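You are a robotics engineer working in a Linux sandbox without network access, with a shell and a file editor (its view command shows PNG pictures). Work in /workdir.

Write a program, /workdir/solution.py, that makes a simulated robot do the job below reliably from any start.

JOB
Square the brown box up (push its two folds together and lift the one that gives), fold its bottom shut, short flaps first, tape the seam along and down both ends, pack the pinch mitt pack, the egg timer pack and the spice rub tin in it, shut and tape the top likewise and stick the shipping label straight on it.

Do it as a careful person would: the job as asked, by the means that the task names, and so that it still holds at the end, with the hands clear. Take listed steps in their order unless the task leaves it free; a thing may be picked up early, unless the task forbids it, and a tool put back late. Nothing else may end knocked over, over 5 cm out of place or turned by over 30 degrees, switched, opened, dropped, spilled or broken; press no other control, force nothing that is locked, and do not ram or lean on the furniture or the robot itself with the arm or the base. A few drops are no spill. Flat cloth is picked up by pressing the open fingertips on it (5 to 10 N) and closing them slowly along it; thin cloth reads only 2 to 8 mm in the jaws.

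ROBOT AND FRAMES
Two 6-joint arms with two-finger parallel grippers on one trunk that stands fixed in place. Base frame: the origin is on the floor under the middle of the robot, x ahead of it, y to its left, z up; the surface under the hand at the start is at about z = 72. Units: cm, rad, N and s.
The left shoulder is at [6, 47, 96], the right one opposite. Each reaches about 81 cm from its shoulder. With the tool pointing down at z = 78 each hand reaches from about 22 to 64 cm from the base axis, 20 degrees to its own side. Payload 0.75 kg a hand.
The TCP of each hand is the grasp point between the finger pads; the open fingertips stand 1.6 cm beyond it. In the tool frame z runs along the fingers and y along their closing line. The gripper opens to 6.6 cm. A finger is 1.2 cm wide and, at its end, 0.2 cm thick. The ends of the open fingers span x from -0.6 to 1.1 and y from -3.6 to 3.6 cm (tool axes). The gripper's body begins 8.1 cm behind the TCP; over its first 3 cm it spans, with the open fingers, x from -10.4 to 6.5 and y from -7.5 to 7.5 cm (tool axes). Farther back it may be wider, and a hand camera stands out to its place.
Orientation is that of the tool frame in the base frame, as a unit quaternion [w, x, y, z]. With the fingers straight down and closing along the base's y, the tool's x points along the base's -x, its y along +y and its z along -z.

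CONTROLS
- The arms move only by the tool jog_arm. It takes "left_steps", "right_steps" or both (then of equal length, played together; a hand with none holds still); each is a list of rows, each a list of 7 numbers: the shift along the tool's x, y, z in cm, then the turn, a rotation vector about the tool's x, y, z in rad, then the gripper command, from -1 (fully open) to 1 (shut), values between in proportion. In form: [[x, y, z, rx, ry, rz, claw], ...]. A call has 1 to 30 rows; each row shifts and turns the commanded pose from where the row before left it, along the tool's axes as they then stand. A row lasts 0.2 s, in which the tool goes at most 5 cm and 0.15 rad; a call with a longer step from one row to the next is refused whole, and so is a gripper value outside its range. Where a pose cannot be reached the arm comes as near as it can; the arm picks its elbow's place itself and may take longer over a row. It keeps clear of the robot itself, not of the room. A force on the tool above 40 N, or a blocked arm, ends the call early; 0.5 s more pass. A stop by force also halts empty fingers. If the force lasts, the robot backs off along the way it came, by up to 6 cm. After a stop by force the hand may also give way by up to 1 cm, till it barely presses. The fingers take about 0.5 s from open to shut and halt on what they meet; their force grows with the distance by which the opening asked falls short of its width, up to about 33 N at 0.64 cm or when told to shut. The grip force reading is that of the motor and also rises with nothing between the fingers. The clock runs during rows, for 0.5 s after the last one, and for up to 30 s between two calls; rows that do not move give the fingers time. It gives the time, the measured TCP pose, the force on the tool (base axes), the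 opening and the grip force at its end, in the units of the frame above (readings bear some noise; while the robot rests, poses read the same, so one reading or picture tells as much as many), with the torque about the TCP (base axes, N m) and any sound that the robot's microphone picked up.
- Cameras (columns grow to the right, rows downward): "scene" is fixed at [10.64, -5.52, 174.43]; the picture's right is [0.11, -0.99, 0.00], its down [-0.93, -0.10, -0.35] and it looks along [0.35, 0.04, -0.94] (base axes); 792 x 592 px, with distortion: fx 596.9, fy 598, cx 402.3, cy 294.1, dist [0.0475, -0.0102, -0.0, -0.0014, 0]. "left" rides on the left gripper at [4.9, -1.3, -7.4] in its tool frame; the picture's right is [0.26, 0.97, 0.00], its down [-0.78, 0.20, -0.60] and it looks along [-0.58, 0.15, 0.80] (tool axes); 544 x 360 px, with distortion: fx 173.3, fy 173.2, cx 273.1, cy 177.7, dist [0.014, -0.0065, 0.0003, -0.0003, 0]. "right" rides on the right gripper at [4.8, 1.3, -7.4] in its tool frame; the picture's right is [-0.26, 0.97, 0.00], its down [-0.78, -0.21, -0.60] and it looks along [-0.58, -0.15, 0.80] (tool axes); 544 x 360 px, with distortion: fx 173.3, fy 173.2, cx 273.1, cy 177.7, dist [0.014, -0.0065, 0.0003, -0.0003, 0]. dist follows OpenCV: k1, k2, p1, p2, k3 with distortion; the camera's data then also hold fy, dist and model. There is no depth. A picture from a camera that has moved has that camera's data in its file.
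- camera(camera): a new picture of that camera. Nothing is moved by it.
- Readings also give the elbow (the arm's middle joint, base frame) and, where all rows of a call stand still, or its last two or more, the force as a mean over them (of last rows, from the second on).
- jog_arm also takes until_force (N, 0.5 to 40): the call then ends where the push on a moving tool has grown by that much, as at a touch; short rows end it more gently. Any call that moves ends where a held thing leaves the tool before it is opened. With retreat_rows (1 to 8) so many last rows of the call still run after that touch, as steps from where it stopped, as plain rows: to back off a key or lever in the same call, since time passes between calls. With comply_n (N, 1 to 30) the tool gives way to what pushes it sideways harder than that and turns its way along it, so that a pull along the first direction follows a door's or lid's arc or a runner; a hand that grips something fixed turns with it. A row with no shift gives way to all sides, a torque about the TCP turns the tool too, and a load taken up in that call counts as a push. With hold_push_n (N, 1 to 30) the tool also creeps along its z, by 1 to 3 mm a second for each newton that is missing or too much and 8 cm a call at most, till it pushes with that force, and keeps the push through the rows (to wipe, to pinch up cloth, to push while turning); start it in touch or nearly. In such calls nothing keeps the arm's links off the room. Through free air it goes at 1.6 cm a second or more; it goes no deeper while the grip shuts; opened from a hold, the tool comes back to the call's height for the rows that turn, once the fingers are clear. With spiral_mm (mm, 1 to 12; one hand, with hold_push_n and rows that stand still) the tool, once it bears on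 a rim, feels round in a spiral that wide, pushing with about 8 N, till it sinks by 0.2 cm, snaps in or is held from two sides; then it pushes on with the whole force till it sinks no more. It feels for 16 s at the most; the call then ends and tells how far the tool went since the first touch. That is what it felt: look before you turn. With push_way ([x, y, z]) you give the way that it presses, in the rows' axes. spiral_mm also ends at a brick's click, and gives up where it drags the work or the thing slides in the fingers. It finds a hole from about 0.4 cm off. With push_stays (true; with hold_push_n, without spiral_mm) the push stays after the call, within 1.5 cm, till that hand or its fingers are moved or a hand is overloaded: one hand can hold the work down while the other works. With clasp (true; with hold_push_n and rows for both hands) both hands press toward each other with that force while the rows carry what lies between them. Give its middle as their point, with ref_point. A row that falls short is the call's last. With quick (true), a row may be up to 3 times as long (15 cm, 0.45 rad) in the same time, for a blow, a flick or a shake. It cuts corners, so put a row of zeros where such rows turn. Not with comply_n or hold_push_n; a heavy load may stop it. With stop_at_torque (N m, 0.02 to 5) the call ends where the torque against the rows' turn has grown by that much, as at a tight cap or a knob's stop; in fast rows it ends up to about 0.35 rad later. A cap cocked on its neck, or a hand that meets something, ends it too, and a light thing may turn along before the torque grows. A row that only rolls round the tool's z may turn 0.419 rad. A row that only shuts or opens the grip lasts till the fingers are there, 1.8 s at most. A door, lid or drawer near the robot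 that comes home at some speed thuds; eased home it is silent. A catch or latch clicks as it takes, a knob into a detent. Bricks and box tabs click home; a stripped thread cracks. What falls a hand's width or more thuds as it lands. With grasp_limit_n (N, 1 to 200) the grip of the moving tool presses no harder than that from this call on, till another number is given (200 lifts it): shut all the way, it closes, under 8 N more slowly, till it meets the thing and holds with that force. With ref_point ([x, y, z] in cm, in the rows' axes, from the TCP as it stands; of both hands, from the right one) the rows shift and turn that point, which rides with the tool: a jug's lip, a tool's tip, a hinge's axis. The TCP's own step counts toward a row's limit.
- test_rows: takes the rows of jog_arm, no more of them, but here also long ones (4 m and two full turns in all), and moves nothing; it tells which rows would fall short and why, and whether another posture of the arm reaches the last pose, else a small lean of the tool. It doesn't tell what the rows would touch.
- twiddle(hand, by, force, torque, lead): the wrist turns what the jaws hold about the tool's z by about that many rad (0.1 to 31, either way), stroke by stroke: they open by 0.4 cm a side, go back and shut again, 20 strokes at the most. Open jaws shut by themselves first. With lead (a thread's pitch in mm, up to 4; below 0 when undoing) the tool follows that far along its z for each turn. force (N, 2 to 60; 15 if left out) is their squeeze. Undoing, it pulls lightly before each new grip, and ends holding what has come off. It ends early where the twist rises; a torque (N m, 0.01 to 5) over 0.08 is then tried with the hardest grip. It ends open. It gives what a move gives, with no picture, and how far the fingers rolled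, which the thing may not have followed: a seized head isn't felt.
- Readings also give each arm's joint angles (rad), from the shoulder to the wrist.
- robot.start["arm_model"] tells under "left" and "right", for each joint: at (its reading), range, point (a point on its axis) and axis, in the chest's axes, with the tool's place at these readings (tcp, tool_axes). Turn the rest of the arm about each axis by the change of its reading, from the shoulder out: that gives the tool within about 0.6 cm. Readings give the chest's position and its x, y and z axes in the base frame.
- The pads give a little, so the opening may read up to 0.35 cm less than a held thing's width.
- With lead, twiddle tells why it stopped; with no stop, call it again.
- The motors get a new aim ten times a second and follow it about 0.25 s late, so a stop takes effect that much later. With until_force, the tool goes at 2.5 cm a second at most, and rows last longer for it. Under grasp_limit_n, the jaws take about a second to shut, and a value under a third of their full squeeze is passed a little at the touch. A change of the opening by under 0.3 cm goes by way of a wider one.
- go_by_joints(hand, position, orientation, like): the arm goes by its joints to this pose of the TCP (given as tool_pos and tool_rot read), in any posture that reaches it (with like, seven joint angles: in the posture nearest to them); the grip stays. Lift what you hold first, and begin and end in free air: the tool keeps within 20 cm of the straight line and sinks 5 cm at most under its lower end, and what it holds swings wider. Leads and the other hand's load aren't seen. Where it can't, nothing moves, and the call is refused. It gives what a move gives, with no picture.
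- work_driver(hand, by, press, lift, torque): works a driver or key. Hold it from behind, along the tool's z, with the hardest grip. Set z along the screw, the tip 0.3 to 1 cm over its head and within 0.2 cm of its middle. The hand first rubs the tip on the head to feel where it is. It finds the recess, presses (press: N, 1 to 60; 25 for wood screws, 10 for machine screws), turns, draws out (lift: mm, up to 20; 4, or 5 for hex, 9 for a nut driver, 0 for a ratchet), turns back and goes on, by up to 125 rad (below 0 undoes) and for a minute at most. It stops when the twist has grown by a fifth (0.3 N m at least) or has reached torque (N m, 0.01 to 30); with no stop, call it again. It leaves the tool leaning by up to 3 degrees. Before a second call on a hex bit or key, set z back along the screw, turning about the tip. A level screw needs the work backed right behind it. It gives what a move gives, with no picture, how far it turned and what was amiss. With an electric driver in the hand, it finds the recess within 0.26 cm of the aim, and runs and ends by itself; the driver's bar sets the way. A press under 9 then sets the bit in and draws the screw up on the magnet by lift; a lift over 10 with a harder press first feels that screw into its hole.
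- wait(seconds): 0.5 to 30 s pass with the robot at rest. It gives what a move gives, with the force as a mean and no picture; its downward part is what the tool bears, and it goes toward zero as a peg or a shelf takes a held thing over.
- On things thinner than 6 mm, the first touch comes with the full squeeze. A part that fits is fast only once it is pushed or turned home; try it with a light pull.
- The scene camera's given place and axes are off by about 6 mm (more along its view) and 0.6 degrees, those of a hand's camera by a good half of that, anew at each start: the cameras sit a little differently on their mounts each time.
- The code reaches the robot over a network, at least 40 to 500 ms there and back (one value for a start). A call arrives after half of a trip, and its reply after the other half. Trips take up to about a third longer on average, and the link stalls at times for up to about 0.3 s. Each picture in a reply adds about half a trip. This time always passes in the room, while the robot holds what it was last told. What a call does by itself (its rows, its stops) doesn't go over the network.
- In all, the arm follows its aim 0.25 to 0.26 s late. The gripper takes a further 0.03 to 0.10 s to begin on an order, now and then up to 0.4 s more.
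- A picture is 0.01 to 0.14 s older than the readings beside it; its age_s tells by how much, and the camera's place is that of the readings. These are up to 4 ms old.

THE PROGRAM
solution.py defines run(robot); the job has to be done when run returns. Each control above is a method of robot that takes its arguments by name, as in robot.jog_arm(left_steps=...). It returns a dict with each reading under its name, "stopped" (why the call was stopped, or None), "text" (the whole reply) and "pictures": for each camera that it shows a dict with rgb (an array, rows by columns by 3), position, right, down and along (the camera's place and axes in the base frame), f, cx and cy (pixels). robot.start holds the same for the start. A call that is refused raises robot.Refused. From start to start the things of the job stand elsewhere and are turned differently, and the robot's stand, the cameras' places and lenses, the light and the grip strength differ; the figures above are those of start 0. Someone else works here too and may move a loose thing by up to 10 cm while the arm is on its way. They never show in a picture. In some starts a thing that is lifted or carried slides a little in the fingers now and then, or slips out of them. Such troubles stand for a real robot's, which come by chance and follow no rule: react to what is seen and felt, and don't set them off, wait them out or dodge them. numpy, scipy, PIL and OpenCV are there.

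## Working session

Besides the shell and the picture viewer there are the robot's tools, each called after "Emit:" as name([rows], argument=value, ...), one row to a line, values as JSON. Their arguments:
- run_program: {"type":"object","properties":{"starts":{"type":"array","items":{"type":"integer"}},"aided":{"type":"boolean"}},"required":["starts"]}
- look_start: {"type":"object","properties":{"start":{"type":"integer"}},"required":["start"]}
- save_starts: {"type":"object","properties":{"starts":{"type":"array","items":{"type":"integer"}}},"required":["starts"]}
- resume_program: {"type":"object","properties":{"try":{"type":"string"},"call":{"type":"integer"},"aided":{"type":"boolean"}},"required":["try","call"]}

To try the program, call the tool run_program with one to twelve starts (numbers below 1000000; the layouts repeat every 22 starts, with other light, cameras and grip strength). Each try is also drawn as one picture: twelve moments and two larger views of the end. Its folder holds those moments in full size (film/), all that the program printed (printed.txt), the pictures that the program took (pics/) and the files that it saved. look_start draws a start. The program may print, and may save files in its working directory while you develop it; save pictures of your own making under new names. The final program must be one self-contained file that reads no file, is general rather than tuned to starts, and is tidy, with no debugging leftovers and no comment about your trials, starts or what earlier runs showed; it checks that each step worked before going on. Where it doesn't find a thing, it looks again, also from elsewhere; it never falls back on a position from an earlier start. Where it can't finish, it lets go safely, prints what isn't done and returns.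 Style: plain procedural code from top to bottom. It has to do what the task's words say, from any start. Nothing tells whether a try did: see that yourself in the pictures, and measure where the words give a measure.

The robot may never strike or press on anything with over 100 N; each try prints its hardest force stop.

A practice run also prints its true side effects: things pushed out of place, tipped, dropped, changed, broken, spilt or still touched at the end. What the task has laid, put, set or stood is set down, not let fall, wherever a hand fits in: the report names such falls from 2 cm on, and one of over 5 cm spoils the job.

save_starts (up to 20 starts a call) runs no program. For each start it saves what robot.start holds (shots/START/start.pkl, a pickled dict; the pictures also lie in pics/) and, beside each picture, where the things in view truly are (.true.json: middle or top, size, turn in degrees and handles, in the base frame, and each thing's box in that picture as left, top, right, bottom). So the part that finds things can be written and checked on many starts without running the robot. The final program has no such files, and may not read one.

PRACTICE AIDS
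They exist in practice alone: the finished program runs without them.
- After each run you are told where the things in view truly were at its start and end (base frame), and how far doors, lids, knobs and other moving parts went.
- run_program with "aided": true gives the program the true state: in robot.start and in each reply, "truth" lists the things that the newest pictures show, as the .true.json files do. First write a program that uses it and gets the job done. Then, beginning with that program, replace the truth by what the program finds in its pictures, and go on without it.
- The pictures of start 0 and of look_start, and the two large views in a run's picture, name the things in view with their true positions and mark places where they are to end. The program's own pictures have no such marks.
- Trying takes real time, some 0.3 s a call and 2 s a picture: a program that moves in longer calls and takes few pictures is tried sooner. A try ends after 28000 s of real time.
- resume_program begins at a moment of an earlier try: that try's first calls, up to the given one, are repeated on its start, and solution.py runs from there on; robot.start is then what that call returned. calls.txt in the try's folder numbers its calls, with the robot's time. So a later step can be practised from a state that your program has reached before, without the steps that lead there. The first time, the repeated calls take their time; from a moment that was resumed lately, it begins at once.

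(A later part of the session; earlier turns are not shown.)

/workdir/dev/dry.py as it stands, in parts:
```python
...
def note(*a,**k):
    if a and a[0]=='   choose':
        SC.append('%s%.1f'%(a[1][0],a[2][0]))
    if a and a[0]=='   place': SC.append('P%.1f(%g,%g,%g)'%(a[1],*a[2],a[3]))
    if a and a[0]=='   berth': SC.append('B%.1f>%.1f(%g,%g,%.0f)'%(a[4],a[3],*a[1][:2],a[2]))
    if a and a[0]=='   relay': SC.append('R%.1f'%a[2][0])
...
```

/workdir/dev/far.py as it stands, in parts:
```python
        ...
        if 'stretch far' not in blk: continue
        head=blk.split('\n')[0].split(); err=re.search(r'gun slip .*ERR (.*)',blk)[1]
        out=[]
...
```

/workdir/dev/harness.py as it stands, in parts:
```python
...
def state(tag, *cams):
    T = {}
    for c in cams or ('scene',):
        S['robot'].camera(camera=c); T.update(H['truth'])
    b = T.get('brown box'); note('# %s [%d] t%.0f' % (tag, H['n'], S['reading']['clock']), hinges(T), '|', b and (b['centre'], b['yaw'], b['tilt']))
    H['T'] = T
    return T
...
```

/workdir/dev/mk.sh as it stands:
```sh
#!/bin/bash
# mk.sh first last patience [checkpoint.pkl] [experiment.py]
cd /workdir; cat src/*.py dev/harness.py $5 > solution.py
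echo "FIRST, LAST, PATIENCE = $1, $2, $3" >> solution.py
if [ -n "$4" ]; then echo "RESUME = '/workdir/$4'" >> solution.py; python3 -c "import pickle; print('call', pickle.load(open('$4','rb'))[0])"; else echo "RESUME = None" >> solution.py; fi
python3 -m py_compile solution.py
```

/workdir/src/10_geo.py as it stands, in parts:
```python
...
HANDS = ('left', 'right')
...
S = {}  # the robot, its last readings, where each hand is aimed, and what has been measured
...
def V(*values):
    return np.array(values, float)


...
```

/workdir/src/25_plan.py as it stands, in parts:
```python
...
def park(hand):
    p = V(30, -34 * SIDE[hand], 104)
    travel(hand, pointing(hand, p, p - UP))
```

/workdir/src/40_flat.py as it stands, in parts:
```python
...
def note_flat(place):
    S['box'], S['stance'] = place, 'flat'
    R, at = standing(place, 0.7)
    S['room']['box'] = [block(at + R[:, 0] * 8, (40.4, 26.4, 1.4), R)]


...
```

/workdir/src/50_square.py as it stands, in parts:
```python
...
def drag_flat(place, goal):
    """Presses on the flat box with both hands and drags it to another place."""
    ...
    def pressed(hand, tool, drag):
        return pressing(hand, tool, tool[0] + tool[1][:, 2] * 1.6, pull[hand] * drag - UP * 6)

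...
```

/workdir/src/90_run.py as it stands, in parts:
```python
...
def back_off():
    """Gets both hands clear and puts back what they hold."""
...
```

```bash
cd /workdir && grep -H "gun slip" runs/08[56]_start*/log.txt | sed -E 's/runs.(08.)_start/\1:/; s/.log.txt://; s/gun slip//; s/ +/ /g' | cut -c1-110 | awk '{printf "%s%s", $0, (NR%2?"   ||  ":"\n")}'; dev/L 086 78 6 6 150 | head -22 | tail -14
```

```text
085:45 [0.48 0.1 0.38] [-0.51 0.87 0.59] 0.76 ERR [-0.02 0.78 0.18]   ||  085:45 [0.78 0.09 0.46] [-0.38 0.5 0.53] 0.71 ERR [0.11 0.8 0.29]
085:48 [-0.8 0.29 0.49] [ 0.58 2.72 -0.34] 0.62 ERR [-0.35 0.13 0.66]   ||  085:48 [0.89 0.21 0.49] [0.02 0.3 0.18] 0.55 ERR [0.11 0.33 0.68]
085:49 [ 0.47 -0.66 0.27] [-0.65 0.64 0.08] 0.56 ERR [0.05 0.71 0.12]   ||  085:49 [0.73 0.17 0.45] [-0.79 1.18 -0.2 ] 0.58 ERR [0.2 0.83 0.31]
085:49 [ 1.3 -0.19 0.21] [0.21 2.78 0.6 ] 0.61 ERR [ 0.2 0.63 -0.11]   ||  085:52 [1.36 0.32 0.43] [-0.26 0.68 0.29] 0.65 ERR [ 0.41 0.25 -0.35]
085:52 [1.17 0.39 0.28] [0.98 0.55 0.21] 0.49 ERR [ 0.34 0.08 -0.41]   ||  085:53 [0.15 0.27 0.18] [-0.32 1.95 -0.5 ] 0.54 ERR [ 0.12 -0.18 0.17]
085:53 [-1.01 0.08 0.42] [ 0.51 1.75 -0.71] 0.51 ERR [-0.13 -0.22 0.17]   ||  085:55 [1.2 0.22 0.33] [-0.3 -0.03 1.04] 0.59 ERR [ 0.61 0.45 -0.24]
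085:55 [1.16 0.5 0.37] [-1.09 1. -0.53] 0.51 ERR [ 0.25 0.22 -0.11]   ||  085:59 [0.88 0.55 0.43] [ 0.33 1.03 -0.34] 0.48 ERR [ 0.33 -0.33 0.12]
085:59 [0.21 0.45 0.29] [ 0.7 1.79 -0.46] 0.55 ERR [-0.15 -0.5 -0. ]   ||  085:63 [1.02 0.28 0.36] [-0.1 1.91 -0.86] 0.56 ERR [0.38 0.05 0.26]
085:63 [0.28 0.61 0.37] [-0.02 2.27 -1.19] 0.56 ERR [0.08 0.03 0.26]   ||  085:64 [-0.04 -0.35 0.43] [0.18 0.84 0.95] 0.63 ERR [-0.03 0.35 -0.67]
085:64 [ 0.14 -0.37 0.34] [-0.28 0.14 0.67] 0.52 ERR [-0.12 0.31 -0.55]   ||  085:65 [0.95 0.56 0.15] [ 0.48 -0.04 0.11] 0.62 ERR [-0.07 0.28 0.55]
085:65 [-0.63 0.71 0.28] [ 0.24 5.51 -0.6 ] 0.54 ERR [-0.26 0.35 0.61]   ||  085:65 [-0.42 0.68 0.2 ] [ 0.91 5.19 -0.87] 0.55 ERR [-0.21 0.31 0.51]
086:66 [ 0.38 -0.13 0.33] [ 0.64 0.4 -0.26] 0.55 ERR [0.22 0.83 0.41]   ||  086:66 [ 0.68 -0.13 0.42] [ 0.64 -0.34 -0.07] 0.57 ERR [0.39 0.93 0.52]
086:68 [-0.7 0.2 0.21] [-0.02 0.14 1.24] 0.67 ERR [-0.24 -0.21 -0.89]   ||  086:68 [-1.07 0.69 0.17] [ 1.52 10.94 -0.23] 0.62 ERR [-0.64 -0.43 -0.79]
086:68 [-0.91 0.54 0.24] [-0.64 2.29 0.82] 0.52 ERR [-0.36 -0.17 -0.65]   ||  086:69 [ 0.17 -0.5 0.47] [ 0.39 -0.16 0.2 ] 0.7 ERR [ 0. 0.38 -0.52]
086:69 [ 0.49 -0.29 0.69] [-0.11 0.38 -0.05] 0.68 ERR [-0.14 0.44 -0.19]   ||  086:71 [1.19 0.18 0.36] [ 0.16 1.01 -0.1 ] 0.6 ERR [0.38 0.67 0.58]
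086:71 [0.75 0.04 0.35] [0.07 0.62 0.4 ] 0.51 ERR [0.5 0.58 0.55]   ||  086:72 [ 0.58 -0.06 0.29] [0.33 1.61 0.26] 0.68 ERR [ 0.41 0.23 -0.52]
086:72 [ 0.51 -0.17 0.35] [-0.11 1.52 -0.4 ] 0.64 ERR [-0.05 0.07 -0.42]   ||  086:73 [0.06 0.34 0.26] [0.1 0.23 0.05] 0.58 ERR [ 0.26 0.52 -0.22]
086:73 [0.51 0.55 0.3 ] [ 0.14 0.62 -0.17] 0.58 ERR [ 0.17 0.46 -0.14]   ||  086:76 [0.91 0.13 0.01] [-1.02 1.22 -1. ] 0.54 ERR [ 0.5 0.29 -0.14]
086:76 [0.73 0.04 0.09] [-1.01 1.72 -0.37] 0.49 ERR [ 0.43 0.23 -0.08]   ||  086:78 [-1.1 1.44 -0.06] [ 0.31 2.37 -0.9 ] 0.6 ERR [-1.5 -0.29 -0.48]
086:78 [0.38 0.92 0.16] [-0.39 -0.15 0.25] 0.74 ERR [-0.22 0.12 -0.22]   ||  086:78 [0.28 1.2 0.23] [-1.07 -0.78 -0.24] 0.6 ERR [-0.42 0.17 -0.17]
086:79 [-0.39 -0.22 0.8 ] [ 1.27 8.81 -0.55] 0.65 ERR [ 0.24 0.51 -0.1 ]   ||  086:79 [ 0.29 -0.2 0.66] [ 0.45 0.7 -0.22] 0.54 ERR [0.42 0.58 0.06]
086:83 [-0.05 0.82 0.31] [ 0.23 4.98 -1. ] 0.59 ERR [ 0.22 0.35 -0.5 ]   ||  086:83 [0.21 1.48 0.12] [-0.14 -0.59 -1. ] 0.69 ERR [-0.64 0.13 -0.5 ]
086:86 [ 0.09 -0.53 -0.17] [ 0.03 0.2 -0.13] 0.62 ERR [ 0.19 -0.74 -0.61]   ||  086:86 [-0.34 0.05 0.09] [-0.64 2.85 -1.12] 0.59 ERR [ 0.12 -0.68 -0.39]
# before handover [217] t533 lw:89 | ([40.4, -22.3, 85.1], 2.0, 90)
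both [219] l tip [34.75 -11.65 125.87] lag [0.05 -0.05 0.18] [-0 0 0] F [-3 6 -0] gap 2.23
both [219] r tip [35.81 -7.56 118.88] lag [-0.07 -0.01 -0.05] [-0 -0 0] F [0 1 0] gap 2.01
in [221] l tip [34.77 -11.86 125.34] lag [0.06 -0.26 -0.34] [0 1 0] F [-1 2 -0] gap 2.2
in [221] r tip [35.71 -4.47 119.36] lag [-0.09 0.02 -0.11] [-0 -0 -0] F [-1 -2 3] gap 3.6
deep [224] l tip [34.51 0.35 125.81] lag [-0.19 -0.05 0.12] [-0 -0 -0] F [5 -6 0] gap 4.96
deep [224] r tip [35.78 -4.44 118.93] lag [-0.03 0.05 -0.53] [-1 1 -0] F [-0 -1 1] gap 1.22
 gun slip [-1.1 1.44 -0.06] [0.31 2.37 -0.9 ] 0.6 ERR [-1.5 -0.29 -0.48]
[-15.7 1 17 ] [232] roller a -15.57 z 1.08 y -0.04 F [1 2 0] T 0.15 1.22 [0 0]
 choose left (np.float64(0.99), (25, 90, 30))
 unmoved box 0.76 0.76 [0 0 0]
 press left 0.63 [1 -7 27]
[-15.7 -4.8 17 ] [242] roller a -15.64 z -4.69 y -0.17 F [2 2 1] T 0.13 1.22 [0 0]
[-13.6 -4.8 17 6.2] [243] roller a -12.48 z -5.24 y 0.01 F [26 7 -9] T -0.73 1.28 [0 0]
```

```bash
cd /workdir && grep -h "TROUBLE 614" runs/086_start68/log.txt | cut -c170-; grep -h "TROUBLE 266" runs/086_start78/log.txt | cut -c170-; sed -n '608,620p' runs/086_start68/calls.txt | cut -c1-220; grep -n "def lay_gun" runs/086_start68/solution.py; grep -h "^laid" runs/086_start*/log.txt | cut -c1-120 | head -12
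```

```text
ded pose is now the measured one [('move', 326)]
ded pose is now the measured one [('move', 326)]
608 1301.0 s jog_arm
609 1304.1 s jog_arm
610 1306.9 s jog_arm
611 1310.3 s jog_arm
612 1315.3 s jog_arm
613 1320.1 s jog_arm
614 1323.9 s jog_arm
615 1327.6 s jog_arm
616 1332.4 s jog_arm
617 1338.7 s jog_arm
618 1340.1 s jog_arm
619 1341.8 s jog_arm
620 1343.8 s jog_arm
1922:def lay_gun():
laid [272] r tip [ 36.07 -45.38  72.43] lag [ 0.08  0.34 -0.04] [0. 0. 0.] F [-8. -2. -0.] gap 1.43
laid [615] r tip [ 35.73 -45.54  72.34] lag [ 0.06  0.17 -0.13] [ 1. -0. -0.] F [-7. -1.  1.] gap 1.44
laid [255] r tip [ 35.89 -56.67  72.42] lag [ 0.15  0.25 -0.03] [ 0. -0. -0.] F [  9.  -3. -14.] gap 1.3
laid [617] r tip [ 36.08 -56.51  72.23] lag [-0.24  0.14 -0.35] [ 1.  1. -1.] F [ 5. -2. -5.] gap 1.23
laid [726] r tip [ 35.99 -56.45  72.17] lag [ 0.01  0.37 -0.31] [ 1. -0.  0.] F [ 9. -3. -6.] gap 1.17
laid [271] r tip [ 35.81 -50.34  72.3 ] lag [-0.25  0.4  -0.16] [ 1.  0. -1.] F [ 3. -1.  6.] gap 1.38
laid [630] r tip [ 35.63 -50.86  72.3 ] lag [-0.11  0.06 -0.16] [ 1.  0. -1.] F [ 2. -3. 16.] gap 1.38
laid [407] r tip [ 33.78 -47.32  72.42] lag [-0.06  0.04 -0.04] [ 0. -0. -0.] F [ 5. -2. -5.] gap 1.31
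laid [781] r tip [ 34.02 -46.96  72.23] lag [-0.23  0.35 -0.23] [ 1.  1. -0.] F [ 0.  0. -0.] gap 1.1
laid [255] r tip [ 36.93 -46.11  72.43] lag [-0.22  0.1  -0.04] [ 0.  0. -0.] F [-3. -1.  2.] gap 1.39
laid [617] r tip [ 37.29 -46.08  72.42] lag [ 0.07  0.17 -0.04] [ 1. -0.  0.] F [ 2.  0. -0.] gap 1.4
laid [272] r tip [ 37.79 -46.66  72.35] lag [-0.08  0.18 -0.11] [ 0. -0. -0.] F [ 10.  -0. -13.] gap 1.33
```

```bash
cd /workdir && dev/L 086 71 2 2 170 | cut -c1-170 | head -42; echo ....; dev/L 086 86 2 2 170 | cut -c1-170 | head -50
```

```text
=== 2 square the box up go 0 call 45 t84 cpu 10
 saw [51] flat [39.95 -8.9 -86.93] ERR [0.15 -0.7 0.07] [544 0.97] 
 berth [40 -7 -1.57] -90.0 0.9825520842908643 0.34303490926320873
 choose left (np.float64(1.0), (0, 12, 0, 0))
 choose right (np.float64(1.0), (0, 45, 0, 0))
 unmoved flat box 0.75 0.75 [0 0 0]
dragged [63] l tip [40.59 3.56 72.76] lag [-0.05 -0.75 0.55] [-1 -0 -0] F [10 -14 -4] gap 0.0
dragged [63] r tip [40.02 -25 74.04] lag [0.78 0.46 0.9 ] [1 -2 -0] F [-1 -2 14] gap 0.01
 saw [72] flat [40.14 -8.83 -87.33] ERR [0.24 -0.73 -0.33] [544 0.99] 
 berth [40 -7 -1.57] -90.0 0.9835574402975427 0.36034783214284055
 choose left (np.float64(1.0), (0, 12, 0, 0))
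 choose right (np.float64(1.0), (0, 45, 0, 0))
 unmoved flat box 0.75 0.75 [0 0 0]
dragged [84] l tip [40.94 4.38 72.59] lag [0.41 0.12 0.4 ] [-1 -0 -0] F [10 -12 -5] gap 0.0
dragged [84] r tip [40 -25.21 73.87] lag [0.76 0.25 0.75] [1 -2 -0] F [-2 -3 13] gap 0.0
 saw [93] flat [40.16 -9.23 -86.52] ERR [0.16 -0.73 -0.52] [540 0.98] 
 berth [38 -9 -1.57] -90.0 0.9801033883904026 0.16824593361623283
 choose left (np.float64(1.0), (0, 12, 0, 0))
 choose right (np.float64(1.0), (0, 45, 0, 0))
 unmoved flat box 0.75 0.75 [0 0 0]
dragged [103] l tip [37.86 0.96 72.97] lag [1.17 0.06 0.81] [-1 -1 0] F [12 -13 -2] gap 0.0
dragged [103] r tip [38 -27.54 74.05] lag [0.68 0.4 1.01] [1 -2 0] F [5 2 4] gap 0.02
 saw [112] flat [39.18 -9.08 -83.38] ERR [0.18 -0.68 -0.38] [537 0.98] 
 berth [38 -9 -1.57] -90.0 0.9792322048801849 0.06698920304610612
 choose left (np.float64(1.0), (0, 12, 0, 0))
 choose right (np.float64(1.0), (0, 45, 0, 0))
 unmoved flat box 0.76 0.76 [0 0 0]
dragged [124] l tip [37.7 1.05 72.98] lag [-0.45 -0.9 0.87] [-1 -1 -0] F [6 -11 -3] gap 0.01
dragged [124] r tip [38.23 -27.36 74.01] lag [0.89 0.64 0.97] [1 -2 0] F [5 2 7] gap 0.0
 saw [133] flat [39.25 -9.06 -82.85] ERR [0.15 -0.66 0.15] [530 0.98] 
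 berth [38 -9 -1.57] -90.0 0.9776770974676633 0.00888433093374156
 anchor (-1.7999999999999998, (44, 0, 90, -3), np.float64(96.87864843666407))
 choose right (0, None)
TROUBLE 133 Trouble the right hand has no way to do the next step [('open_box', 1510), ('square_up', 1418), ('choose', 513)]
=== 2 square the box up go 1 call 140 t285 cpu 20
 saw [146] box [39.02 -9.23 -83.07] [87 1 4 -4 1] ERR [-1.08 7.07 89.71] [0.29 0.18 0.16 0.27 0.73 0.9 ] lw:2
 saw [153] flat [39.24 -9.07 -82.86] ERR [0.14 -0.67 0.14] [552 0.98] 
 berth [38 -9 -1.57] -90.0 0.9777455407778591 0.009067943582700355
 choose left (np.float64(1.0), (0, 12, 0, 0))
 choose right (np.float64(1.0), (0, 45, 0, 0))
 unmoved flat box 0.76 0.76 [0 0 0]
dragged [165] l tip [37.85 1.1 72.97] lag [-0.59 -1.02 0.82] [-1 -1 -1] F [3 -9 0] gap 0.0
....
=== 2 square the box up go 0 call 48 t101 cpu 12
 saw [54] flat [27.48 -30.74 -68.04] ERR [-0.82 0.06 -0.04] [462 0.84] 
 berth [34 -22 -1.57] -90.0 0.4021473016964809 -0.6853002006429065
 choose left (np.float64(0.44), (9, 45, 0, 0))
 choose right (np.float64(1.0), (4, 45, 0, 0))
 unmoved flat box 0.63 0.63 [0 0 0]
dragged [68] l tip [39.48 -13.08 72.09] lag [0 0.05 0.32] [-0 0 0] F [7 -10 -8] gap 0.0
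dragged [68] r tip [38.55 -44.21 73.74] lag [0.57 -0.54 0.46] [0 -1 -1] F [-6 -5 8] gap 0.0
 saw [77] flat [29.08 -29.22 -75.92] ERR [-0.72 0.08 0.08] [480 0.9] 
 berth [34 -22 -1.57] -90.0 0.42859639874866595 -0.41312793725532515
 choose left (np.float64(0.32), (9, 45, 0, 0))
 choose right (np.float64(1.0), (4, 45, 0, 0))
 unmoved flat box 0.63 0.63 [0 0 0]
dragged [90] l tip [41.14 -13.04 72.1 ] lag [0.1 -0.24 0.38] [-0 -0 -0] F [10 -16 -10] gap 0.01
dragged [90] r tip [38.01 -43.46 73.81] lag [0.44 -0.07 0.51] [-0 -1 -0] F [-6 -2 8] gap 0.0
 saw [99] flat [30.22 -28.44 -81.85] ERR [-0.78 0.06 0.15] [488 0.91] 
 berth [34 -22 -1.57] -90.0 0.4448465006004674 -0.35814097907451625
 choose left (np.float64(0.26), (0, 35, 0, -60))
 choose right (np.float64(1.0), (4, 45, 0, 0))
 unmoved flat box 0.66 0.62 [1.2 0 -0.1]
dragged [112] l tip [35.03 -10.87 71.89] lag [-0.39 -0.37 0.07] [-0 -0 -0] F [9 -18 -7] gap 0.0
dragged [112] r tip [38.06 -40.51 73.86] lag [0.34 -0.07 0.54] [-0 -1 -0] F [-10 -4 3] gap 0.0
 saw [121] flat [30.12 -28.31 -78.81] ERR [-0.68 -0.11 0.19] [446 0.9] 
 berth [34 -22 -1.57] -90.0 0.44180909897115084 -0.29161888170941097
 choose left (np.float64(0.28), (9, 45, 0, 0))
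 choose right (np.float64(1.0), (4, 45, 0, 0))
 unmoved flat box 0.65 0.65 [0 0 0]
dragged [134] l tip [43.93 -10.66 72.08] lag [-0.71 -0.53 0.34] [-0 -0 -1] F [12 -16 -9] gap 0.0
dragged [134] r tip [38.11 -40.37 73.88] lag [0.42 0.06 0.58] [0 -1 -0] F [-7 -3 7] gap 0.0
 saw [143] flat [30.91 -27.82 -82.64] ERR [-0.69 -0.02 0.36] [471 0.94] 
 anchor (np.float64(-7.167818061823006), (44, 20, 270, 0), np.float64(94.65652899802787))
 choose right (0, None)
TROUBLE 143 Trouble the right hand has no way to do the next step [('open_box', 1510), ('square_up', 1418), ('choose', 513)]
=== 2 square the box up go 1 call 150 t320 cpu 26
 saw [156] box [30.92 -27.8 -82.81] [87 1 2 -9 0] ERR [-1.68 7.9 89.97] [0.19 0.2 0.24 0.35 0.83 0.86] lw:2
 saw [163] flat [30.89 -27.65 -82.59] ERR [-0.71 0.15 0.41] [520 0.94] 
 berth [34 -22 -1.57] -90.0 0.4532039768165859 -0.23768543793235253
 choose left (np.float64(0.26), (0, 35, 0, -60))
 choose right (np.float64(1.0), (4, 45, 0, 0))
 unmoved flat box 0.69 0.61 [1.2 0 -0.1]
dragged [175] l tip [35.15 -10.85 71.9 ] lag [-0.24 -0.33 0.07] [-1 0 -0] F [9 -18 -8] gap 0.01
dragged [175] r tip [38.16 -40.93 73.87] lag [0.46 -0.47 0.56] [0 -1 -1] F [-6 -5 0] gap 0.0
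 saw [184] flat [31.95 -25.17 -86.94] ERR [-0.65 -0.07 0.06] [516 0.99] 
 berth [34 -22 -1.57] -90.0 0.47741770409204026 -1.2361363613965086
 choose left (np.float64(0.71), (0, 35, 0, 0))
 choose right (np.float64(1.0), (4, 45, 0, 0))
 unmoved flat box 0.7 0.7 [0 0 0]
dragged [197] l tip [35.32 -10.65 72.05] lag [-0.1 -0.16 0.23] [-0 0 -0] F [9 -18 -8] gap 0.0
dragged [197] r tip [38.05 -40.91 73.81] lag [0.3 -0.42 0.48] [-0 -1 -1] F [-7 -5 -1] gap 0.0
 saw [206] flat [32.63 -24.02 -88.72] ERR [-0.67 -0.02 0.28] [524 0.98] 
```

```bash
cd /workdir && cat > dev/drags.py <<'E'
import re,glob,sys,numpy as np
def nums(s): return np.array([float(x) for x in re.findall(r'-?\d+\.?\d*',s)])
for d in sorted(f for r in sys.argv[1:] for f in glob.glob('runs/%s_start*/log.txt'%r)):
    t=open(d).read(); out=[]
    for m in re.finditer(r'saw \[\d+\] flat (\[.*?\]).*\n\s+berth (\[.*?\]).*\n.*, \((.*)\)\)\n.*, \((.*)\)\)\n.*\n(?:.*heard.*\n)?dragged.*lag (\[.*?\]).*\ndragged.*lag (\[.*?\]).*\n(?:.*heard.*\n)?(?=\s+saw \[\d+\] flat (\[.*?\]))',t):
        a,g,b=nums(m[1]),nums(m[2]),nums(m[7]); g[2]=np.degrees(g[2]); n=np.ceil(np.linalg.norm((g-a)*[1,1,np.pi/180])/8); c=(g-a)/n
        def pt(p,u): return p[:2]+u*np.array([np.cos(np.radians(p[2])),np.sin(np.radians(p[2]))])
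        s=''
        for u in (-10,19):
            cm=pt(a+c,u)-pt(a,u); ac=pt(b,u)-pt(a,u); s+=' (%.1f,%.1f)>(%.1f,%.1f)'%(*cm,*ac)
        out.append(s+' z%.1f/%.1f L%s'%(nums(m[5])[2],nums(m[6])[2],m[3].replace(' ','')))
    for o in out[:3]: print(d.split('/')[1].replace('_start',':'),o)
E
python3 dev/drags.py 085 086
```

```text
085:45  (2.4,-0.0)>(2.6,0.0) (1.4,-0.2)>(1.6,-0.2) z0.7/0.6 L0,12,0,0
085:48  (-2.0,0.6)>(-2.2,0.4) (0.8,0.5)>(0.7,0.3) z0.8/0.4 L0,12,0,0
085:49  (-1.3,0.4)>(-0.9,0.3) (-2.8,0.4)>(-2.2,0.2) z1.0/0.8 L0,12,0,0
085:53  (0.8,1.3)>(1.9,1.4) (-3.2,1.0)>(-2.9,1.1) z1.3/0.6 L0,25,0,0
085:59  (-1.1,2.7)>(-0.3,0.1) (-0.9,2.7)>(0.1,0.1) z0.3/0.6 L-4,25,0,0
085:59  (-0.8,2.7)>(-0.2,0.1) (-1.0,2.6)>(0.1,0.1) z0.4/0.6 L-4,25,0,0
085:61  (3.6,1.4)>(4.2,1.7) (-9.2,-1.6)>(-1.4,-0.4) z0.8/0.9 L0,25,0,0
085:61  (1.4,0.7)>(2.4,1.0) (-5.8,-0.2)>(-5.3,0.1) z0.8/0.9 L0,25,0,0
085:64  (4.7,5.5)>(3.1,1.8) (-0.5,4.0)>(-1.1,0.5) z1.1/0.6 L9,45,0,0
085:64  (3.2,4.5)>(2.1,1.0) (0.0,4.0)>(-0.8,0.5) z1.2/0.6 L4,45,0,0
085:64  (2.1,3.9)>(1.9,0.6) (0.4,3.8)>(-0.6,0.4) z1.0/0.7 L0,45,0,-60
085:65  (-11.1,4.3)>(-10.5,4.3) (1.2,1.6)>(3.2,1.5) z0.9/0.6 L-9,25,0,-60
086:66  (-5.5,0.3)>(-5.8,0.0) (1.8,-0.7)>(1.9,-0.9) z1.1/0.2 L0,25,0,0
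086:69  (2.1,0.5)>(2.4,0.4) (-3.6,-0.6)>(-2.5,-0.7) z1.2/0.7 L0,25,0,0
086:70  (-0.3,-0.4)>(-0.3,-0.1) (2.7,-0.5)>(1.8,-0.2) z0.4/0.5 L0,12,0,0
086:71  (0.6,1.9)>(0.3,0.1) (-1.0,1.9)>(0.1,0.1) z0.6/0.9 L0,12,0,0
086:71  (0.3,1.8)>(-0.1,-0.4) (-1.0,1.8)>(0.3,-0.4) z0.4/0.8 L0,12,0,0
086:71  (-1.6,0.2)>(-1.5,0.1) (-3.3,0.2)>(0.1,0.2) z0.8/1.0 L0,12,0,0
086:73  (-2.8,1.6)>(-2.5,1.4) (-7.4,1.2)>(-6.0,1.0) z0.8/0.6 L0,12,0,0
086:76  (10.0,3.1)>(10.1,3.5) (0.6,0.5)>(-0.3,0.8) z0.6/0.5 L4,25,0,-60
086:78  (-5.5,-1.0)>(-5.1,-1.0) (-4.9,-1.0)>(-4.1,-1.0) z1.1/0.7 L0,25,0,0
086:79  (-2.8,0.7)>(-2.8,0.4) (5.1,-1.3)>(1.9,-1.1) z1.3/0.5 L-4,25,0,0
086:79  (-2.0,0.3)>(-1.9,0.0) (1.2,-0.2)>(1.3,-0.5) z1.5/0.5 L0,25,0,0
086:83  (2.3,2.4)>(2.7,2.0) (-7.7,-0.5)>(-1.5,0.3) z1.0/1.1 L0,25,0,0
086:83  (-0.5,0.4)>(-0.4,0.3) (-6.2,-0.7)>(-5.1,-0.8) z1.2/0.9 L0,25,0,0
086:86  (5.1,4.9)>(2.9,1.9) (-0.2,3.3)>(-0.9,0.7) z0.3/0.5 L9,45,0,0
086:86  (3.7,3.8)>(2.2,1.0) (0.2,3.2)>(-0.8,0.4) z0.4/0.5 L9,45,0,0
086:86  (5.2,6.5)>(-0.6,0.0) (1.1,6.2)>(0.9,0.3) z0.1/0.5 L0,35,0,-60
```

```bash
cd /workdir && sed -i 's/pull\[hand\] \* drag - UP \* 6)/(pull[hand] * drag \/ 6 - UP) * H.get("N", 6))/' src/50_square.py && cat > dev/e60.py <<'E'
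def experiment():
    S.setdefault('casts',{'left':[],'right':[],'scene':[]}); S['heard']=''
    def true():
        T=state('now','scene','left','right'); b=T.get('brown box'); return V(*b['centre'][:2],np.radians(b['yaw']))
    off=S['box'][:3]-true()
    for by,N in (((0,2.5,0),6),((0,2.5,0),13),((0,-2,0),6),((-2.5,0,0),6),((2.5,0,0),13),((0,-1,0),13),((0,2.5,0),18)):
        a=true(); H['N']=N; place=a+off; note_flat(place)
        try: drag_flat(place,place+by)
        except Trouble as e: note('TROUBLE',e); back_off()
        for h in HANDS: park(h)
        note('RESULT',by,N,(true()-a)*V(1,1,57.3))
    raise KeyboardInterrupt
E
dev/mk.sh 2 2 5 runs/086_start71/cp_2.pkl dev/e60.py
```

```text
call 45
```

```bash
cd /workdir && wc -l src/* && cat dev/e60.py && cat dev/mk.sh && cat src/50_square.py
```

```text
   154 src/10_geo.py
   254 src/20_move.py
   162 src/25_plan.py
   329 src/30_see.py
   176 src/35_things.py
    77 src/37_boxsee.py
    83 src/40_flat.py
    61 src/45_survey.py
   233 src/50_square.py
   300 src/55_box.py
   317 src/60_gun.py
   146 src/65_pack.py
    97 src/70_label.py
    83 src/90_run.py
  2472 total
def experiment():
    S.setdefault('casts',{'left':[],'right':[],'scene':[]}); S['heard']=''
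    def true():
        T=state('now','scene','left','right'); b=T.get('brown box'); return V(*b['centre'][:2],np.radians(b['yaw']))
    off=S['box'][:3]-true()
    for by,N in (((0,2.5,0),6),((0,2.5,0),13),((0,-2,0),6),((-2.5,0,0),6),((2.5,0,0),13),((0,-1,0),13),((0,2.5,0),18)):
        a=true(); H['N']=N; place=a+off; note_flat(place)
        try: drag_flat(place,place+by)
        except Trouble as e: note('TROUBLE',e); back_off()
        for h in HANDS: park(h)
        note('RESULT',by,N,(true()-a)*V(1,1,57.3))
    raise KeyboardInterrupt
#!/bin/bash
# mk.sh first last patience [checkpoint.pkl] [experiment.py]
cd /workdir; cat src/*.py dev/harness.py $5 > solution.py
echo "FIRST, LAST, PATIENCE = $1, $2, $3" >> solution.py
if [ -n "$4" ]; then echo "RESUME = '/workdir/$4'" >> solution.py; python3 -c "import pickle; print('call', pickle.load(open('$4','rb'))[0])"; else echo "RESUME = None" >> solution.py; fi
python3 -m py_compile solution.py


# ---------------------------------------------------------------- squaring the box up
# The flat box's place is the middle of its lower long wall, and the heading from its left fold to its right one.

TIP_CORNERS = V(*[(x, y, 1.6) for x in (-0.35, 0.85) for y in (-0.2, 0.2)])


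def from_shoulder(hand, point, lean, swing, roll):
    """Tool axes that lean from the hand's shoulder toward a point, or by a swing to one side of it."""
    toward = rz(np.radians(swing)) @ unit((point - shoulder(hand)) * V(1, 1, 0))
    return frame(leaning(toward, lean), np.cross(UP, toward)) @ rz(np.radians(roll))


def drag_flat(place, goal):
    """Presses on the flat box with both hands and drags it to another place."""
    def way(hand, style):
        side, spots = style[0], []
        for k in range(7):
            middle, along, across = box_axes(place + (goal - place) * k / 6)
            spots.append(middle + along * (4.5 + 14.5 * SIDE[hand]) + across * side + UP * (1.35 + 0.2 * SIDE[hand]))
        R = from_shoulder(hand, spots[3], *style[1:])
        return [at_tip(spot, R) for spot in [spots[0] + UP * 5] + spots + [spots[-1] + UP * 5]]

    ways = {}
    for hand in HANDS:
        styles = [(side, lean, swing, roll) for swing in (0, -25, 25) for side in (0, 4, -4, 9, -9)
                  for lean in (25, 35, 45, 12, 55) for roll in (0, 60, -60)]
        style, q = choose(hand, lambda style: way(hand, style), styles, ['table', 'box'], 0)
        ways[hand] = way(hand, style)
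        travel(hand, q, 0)
    check_unmoved('flat box', flat_shape, CARD, place)
    move(**both(lambda hand: shifted(ways[hand][1], UP * 0.8)), step=1.5)
    settle(*HANDS)
    pull = {hand: unit(way[-2][0] - way[1][0]) for hand, way in ways.items()}

    def pressed(hand, tool, drag):
        return pressing(hand, tool, tool[0] + tool[1][:, 2] * 1.6, (pull[hand] * drag / 6 - UP) * H.get("N", 6))

    move(**both(lambda hand: pressed(hand, ways[hand][1], 0)), step=0.5)
    move(**both(lambda hand: [pressed(hand, tool, 3) for tool in ways[hand][1:-1]]), step=0.8, rest=2)
    show('dragged')
    move(**both(lambda hand: [ways[hand][-2], ways[hand][-1]]), step=1)


def ridge(angle):
    """Where the right fold is, along the box and above the table, when the end walls stand at this angle."""
    return 12 + 16 * cosd(angle), 0.4 + 16 * sind(angle)


def hook(place, style, x, z):
    """The right hand, 5 cm open, with its outer fingertip at a point and the other one above the box."""
    lean, side, offset = style
    middle, along, across = box_axes(place)
    return at_tip(middle + along * x + across * offset + UP * z, frame(leaning(-along, lean), along * side), 2.5 * side)


def anchor(place, style, x, z):
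    """The shut left hand with its foremost corner so far along the box and its lowest one so high."""
    lean, azimuth, roll, offset = style
    middle, along, across = box_axes(place)
    toward = rz(place[2] + np.radians(azimuth))[:, 0]
    R = frame(leaning(toward, lean), np.cross(UP, toward)) @ rz(np.radians(roll))
    corners = TIP_CORNERS @ R.T
    foremost = corners[(corners @ along).argmax()]
    return middle + along * x + across * offset + UP * z - V(*foremost[:2], corners[:, 2].min()), R


def anchor_style(place):
    """The best way to set the left hand against its fold, and how steeply the wall may rise beside it."""
    middle, along, _ = box_axes(place)
    blocks, best, body = room(['table', 'box']), (-np.inf, None, 0), hand_points('left', 0)
    for style in itertools.product((22, 30, 38, 44), (0, 20, -20, 40, -40), range(0, 360, 30), (0, 3, -3)):
        p, R = anchor(place, style, -12.9, 0)
        corners, points = (np.split(np.vstack([TIP_CORNERS, body[body[:, 2] < 0]]) @ R.T + p - middle, [4]))
        inward, up = points @ along + 12.9, points[:, 2]
        steepest = np.degrees(np.arctan2(up, inward))[np.hypot(inward, up) < 17.5].min()
        merit = min(steepest - 95, 0) - 0.04 * abs(style[1]) - 0.6 * abs(style[3])
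        if corners[(corners @ along).argmax(), 2] < 0.5 and up.min() > 1 and merit > best[0]:
            score = ease('left', from_above((p, R), 6) + [(p - along * 2 + UP * 8, R)], blocks, 0)[0]
            if score > 0.15:
                best = max(best, (merit - 15 * max(0, 0.7 - score), style, steepest), key=lambda entry: entry[0])
    note('   anchor', best)
    if best[1] is None:
        raise Trouble('the left hand cannot get at the fold of the box')
    return best[1:]


def flat_points(place, angles=(2,)):
    """Points round the box as it lies on its side with its end walls at these angles."""
    points = []
    for angle in angles:
        x, z = ridge(angle)
        corners = V((-12.3, 0.4), (12, 0.4), (x, z), (x - 24, z), (-12.3, 0.4))
        points += [(u, v, w) for a, b in zip(corners, corners[1:]) for u, w in np.linspace(a, b, 10, endpoint=False)
                   for v in np.linspace(-13.2, 13.2, 7)]
    return V(*points) @ rz(place[2]).T + V(place[0], place[1], TABLE)


def flat_berth(place, gain):
    """The nearest place where the flat box has room to open and both hands have room at its folds, if it gains so much."""
    around, things = room(['table', 'box']), [one for name in SIZES for one in S['room'][name]]
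    least = min(0.5, clearance(flat_points(place), around))

    def merit(goal):
        middle, along, across = box_axes(goal)
        left = middle - along * 12 + UP * 0.5
        margins = [(66 - np.linalg.norm((left - shoulder('left'))[:2])) / 4, (22 - abs(np.degrees(goal[2]) + 87)) / 10,
                   clearance(left[None], S['room']['tray']) / 3, clearance(left[None], things) / 8,
                   (clearance((middle + along * 28 - across * 2 + UP)[None], S['room']['gun']) - 2) / 3]
        if min(margins) > 0:
            margins.append(clearance(flat_points(goal, (2, 60, 100, 135)), around) / 1.5)
        return min(1, *margins) - 0.008 * np.linalg.norm((goal - place) * V(1, 1, 20))

    goals = [V(x, y, np.radians(heading)) for x in range(34, 45, 2) for y in range(-26, -3) for heading in (-96, -90, -84, -78)]
    for goal in sorted(goals, key=merit, reverse=True):
        if merit(goal) < merit(place) + gain:
            return place
        passes = min(clearance(flat_points(place + (goal - place) * k / 5), around) for k in range(1, 5))
        if passes > least - 0.4 and np.linalg.norm((goal - place) * V(1, 1, 20)) > 1.8:
            note('   berth', goal, np.degrees(goal[2]), merit(goal), merit(place))
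            return goal
    return place


def square_up(place, angle, push):
    """Pushes the two folds together, lifts the right one, and bends the walls past upright so that they stay up.

    The end walls stand at an angle to begin with; push is the force that opens a flat box.
    """
    along = box_axes(place)[1]
    stance, steepest = anchor_style(place)

    def lifting_way(style):
        return from_above(hook(place, style, 28.8, 0), 7) + [hook(place, style, *ridge(a)) for a in range(10, 136, 25)]

    styles = [(lean, side, offset) for offset in (0, -3, 3) for lean in (13, 9) for side in (-1, 1)]
    style, q = choose('right', lifting_way, styles, ['table', 'box'], 5)
    edge, height = ridge(angle) if angle else (28, 0)

    def folds(out, left, right):
        return dict(left=anchor(place, stance, -12 - out, left), right=hook(place, style, edge + out, height + right))

    travel('right', joints_for('right', folds(0.9, 0, 7)['right'], q), 5)
    travel('left', ease('left', from_above(folds(0.9, 0, 0)['left'], 6), room(['table', 'box']), 0)[1], 0)
    if not angle:
        check_unmoved('flat box', flat_shape, CARD, place)
    move(**folds(0.9, 1.5, 1.8), step=1.5)
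    settle(*HANDS)
    depth = V(-0.3, -0.15)
    for _ in range(2):
        move(**folds(0.9, *depth), step=0.4, rest=2)
        floor = V(*[pose(hand)[0][2] - tool[0][2] for hand, tool in folds(0.9, 0, 0).items()])
        depth = np.minimum(depth, floor - 0.4)
        note('   floor', floor, force('right').round())
    if max(floor) > 0.9 and not angle:
        raise Trouble('a hand has come down on the box')
    low = 0 if angle else floor[1]
    under = -0.4 if angle else 0.9
    move(**folds(0.9, floor[0] + 0.12, low + under), step=0.4, rest=2)
    settle(*HANDS, within=0.1)
    move(**folds(-0.2, floor[0] + 0.12, low + under), step=0.3)
    if angle < 60:
        move(right=[hook(place, style, edge - 2, height + low + under)] + [hook(place, style, 25.2, 5)] * (not angle), step=0.4)
        inward = (aim('right')[1].T @ -along).tolist()
        move(right=aim('right'), rest=10, hold_push_n=9 if angle else push, push_way=inward)
        move(right=shifted(aim('right'), UP * (14 - max(height, 5))), step=0.35, rest=2, hold_push_n=9 if angle else push, push_way=inward)
        th('rise')
        move(right=aim('right'), rest=15, hold_push_n=7, push_way=inward)
        take_stock('right', -along * 8)
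        span = np.linalg.norm(tip('right', 2.5 * style[1]) - tip('left'))
        note('   span', span)
        if not 29 < span < 38:
            relax('right')
            move(right=[hook(place, style, 12 + 15 * cosd(a), 16 * sind(a)) for a in (35, 20, 8) if a > angle] or aim('right'), step=0.6)
            raise Trouble('the box did not open')
    shift = (pose('left')[0] - folds(0, 0, 0)['left'][0]) @ along

    def bend(angles, newtons):
        """Follows the right fold while pressing on it, which keeps the box from sliding."""
        nonlocal low
        for x, z in map(ridge, angles):
            for _ in range(3):
                tool = hook(place, style, x + shift, z + low)
                if not move(right=pressing('right', tool, tool[0], -UP * newtons), step=0.5, until_force=30):
                    break
                low += 0.3
            note('     bend', round(low, 2), pose('right')[0] - tool[0], force('right').round())
            bear_up('right', gain=0.6, reach=2.6)

    upright = steepest - 5
    bend(np.linspace(max(angle, 68), upright, 4), 3)
    bend([upright], 8)
    th('upright')
    move(left=[shifted(aim('left'), along * x + UP * z) for x, z in ((-1, 1), (-3, 8))], step=2)
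    note_box(box_numbers(place), 'on its side')
    park('left')
    bend(np.arange(upright + 5, 108, 5), 9)
    bend((112, 118, 124, 129), 6)
    th('over')
    S['robot'].wait(seconds=10)
    relax('right')
    move(right=[hook(place, style, ridge(a)[0] + shift, ridge(a)[1] + up) for a, up in ((120, 0.3), (105, 0.8), (90, 2), (84, 7))], step=1)
    take_stock('right')


def open_box():
    """Squares the box up, from flat or from where an earlier go has left it."""
    place = S['box'][:3]
    if S['stance'] == 'on its side':
        find_box(*[(box_numbers(place, skew=skew), 'on its side') for skew in (0, 20, 40, 55, 70, 85)])
        place = S['box'][:3]
    angle = 90 - np.degrees(S['box'][3]) if S['stance'] == 'on its side' else 0
    if angle < 14:
        angle = 0
        for drags_left in (4, 3, 2, 1, 0):
            middle = standing(place)[1] + 8 * rz(place[2])[:, 0]
            seen = find_flat([watch(hand, middle, 25, -105 * SIDE[hand]) for hand in HANDS] + [look('scene')], place, 12, 24)
            place = look_for('flat box', 'right', find_flat, place, 14, 45, distance=30) if seen is None else seen
            note_flat(place)
            goal = flat_berth(place, 0.55 if S['goes'] else 0.75 - 0.15 * drags_left)
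            if goal is place or not drags_left:
                break
            goal = place + (goal - place) / np.ceil(np.linalg.norm(goal - place) / 8)
            drag_flat(place, goal)
            note_flat(goal)
            place = goal
    if angle < 82:
        S['stance'] = 'on its side'
        square_up(place, angle, 15 + 3 * S['goes'])
        find_box(*[(box_numbers(place, skew=skew), 'on its side') for skew in (0, 20, 40, 55, 70, 85)])
    if abs(S['box'][3]) > np.radians(12):
        raise Trouble('the box does not stay square')
```

Emit:
resume_program(try="086_start71", call=45, aided=true)

```text
start 71: the program ran to its end; ended at 288 s after 154 calls; force stops 0; side effects: none; picture: runs/090_start71/film.png
truly, at the start (base frame, cm): brown box middle [39.8, -8.2, 72.2], turned -87.0 degrees; pinch mitt pack middle [47.1, 19.1, 74.4], turned 32.0 degrees; brown box inside top [35.3, -8.4, 80.3], turned -87.0 degrees; egg timer pack middle [41.8, 26.4, 74.2], turned 36.0 degrees; spice rub tin middle [36.4, 33.8, 74.4], turned 36.0 degrees; shipping label middle [63.7, 25.6, 79.5], turned -73.0 degrees; prize tray middle [41.8, 26.4, 72.4], turned 36.0 degrees; label feeder middle [66.2, 26.4, 75.7], turned -73.0 degrees; brown box left bottom flap middle [30.8, -4.6, 72.8], turned to 0.0 degrees (shut 90.0, open 0.0); brown box front bottom flap middle [30.6, -8.7, 72.2], turned to 0.0 degrees (shut 90.0, open 0.0); brown box left wall middle [39.5, -4.1, 72.8], turned to 2.0 degrees (shut 90.0, open 0.0); brown box back bottom flap middle [31.5, -24.6, 73.1], turned to 0.0 degrees (shut 90.0, open 0.0); brown box left top flap middle [48.3, -3.7, 72.8], turned to 0.0 degrees (shut 90.0, open 0.0); brown box front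 top flap middle [48.9, -7.6, 72.2], turned to 0.0 degrees (shut 90.0, open 0.0); brown box back wall middle [40.7, -24.1, 73.1], turned to 178.0 degrees (shut 90.0, open 0.0); brown box back top flap middle [49.8, -23.6, 73.1], turned to 0.0 degrees (shut 90.0, open 0.0)
truly, at the end (base frame, cm): brown box middle [39.3, -9.4, 72.2], turned -84.0 degrees; pinch mitt pack middle [47.1, 19.1, 74.4], turned 32.0 degrees; brown box inside top [34.9, -9.8, 80.3], turned -84.0 degrees; egg timer pack middle [41.8, 26.4, 74.2], turned 36.0 degrees; spice rub tin middle [36.4, 33.8, 74.4], turned 36.0 degrees; shipping label middle [63.7, 25.6, 79.5], turned -73.0 degrees; brown box back bottom flap middle [31.8, -26.2, 73.1], turned to 0.0 degrees (shut 90.0, open 0.0); red tape gun middle [40.8, -44.4, 74.9], turned 3.0 degrees; brown box back wall middle [40.8, -25.3, 73.1], turned to 178.0 degrees (shut 90.0, open 0.0); prize tray middle [41.8, 26.4, 72.4], turned 36.0 degrees; brown box back top flap middle [49.9, -24.4, 73.1], turned to 0.0 degrees (shut 90.0, open 0.0); brown box front bottom flap middle [30.2, -10.2, 72.2], turned to 0.1 degrees (shut 90.0, open 0.0); brown box left bottom flap middle [30.2, -6.2, 72.8], turned to -0.1 degrees (shut 90.0, open 0.0); brown box left wall middle [38.9, -5.4, 72.8], turned to 2.0 degrees (shut 90.0, open 0.0); brown box front top flap middle [48.4, -8.5, 72.2], turned to 0.1 degrees (shut 90.0, open 0.0)
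truly, parts that move: brown box left bottom flap turns from 90 (shut) to 0 (open) degrees: 0 at the start, -0.1 to 0 on the way, -0.1 at the end; brown box front bottom flap turns from 90 (shut) to 0 (open) degrees: 0 at the start, 0 to 0.1 on the way, 0.1 at the end; brown box left wall turns from 90 (shut) to 0 (open) degrees: 2 at the start, 2 to 2 on the way, 2 at the end; brown box back bottom flap turns from 90 (shut) to 0 (open) degrees: 0 at the start, 0 to 0 on the way, 0 at the end; brown box left top flap turns from 90 (shut) to 0 (open) degrees: 0 at the start, -0.1 to 0 on the way, -0.1 at the end; brown box front top flap turns from 90 (shut) to 0 (open) degrees: 0 at the start, 0 to 0.1 on the way, 0.1 at the end; brown box back wall turns from 90 (shut) to 0 (open) degrees: 178 at the start, 178 to 178 on the way, 178 at the end; brown box back top flap turns from 90 (shut) to 0 (open) degrees: 0 at the start, 0 to 0 on the way, 0 at the end
```

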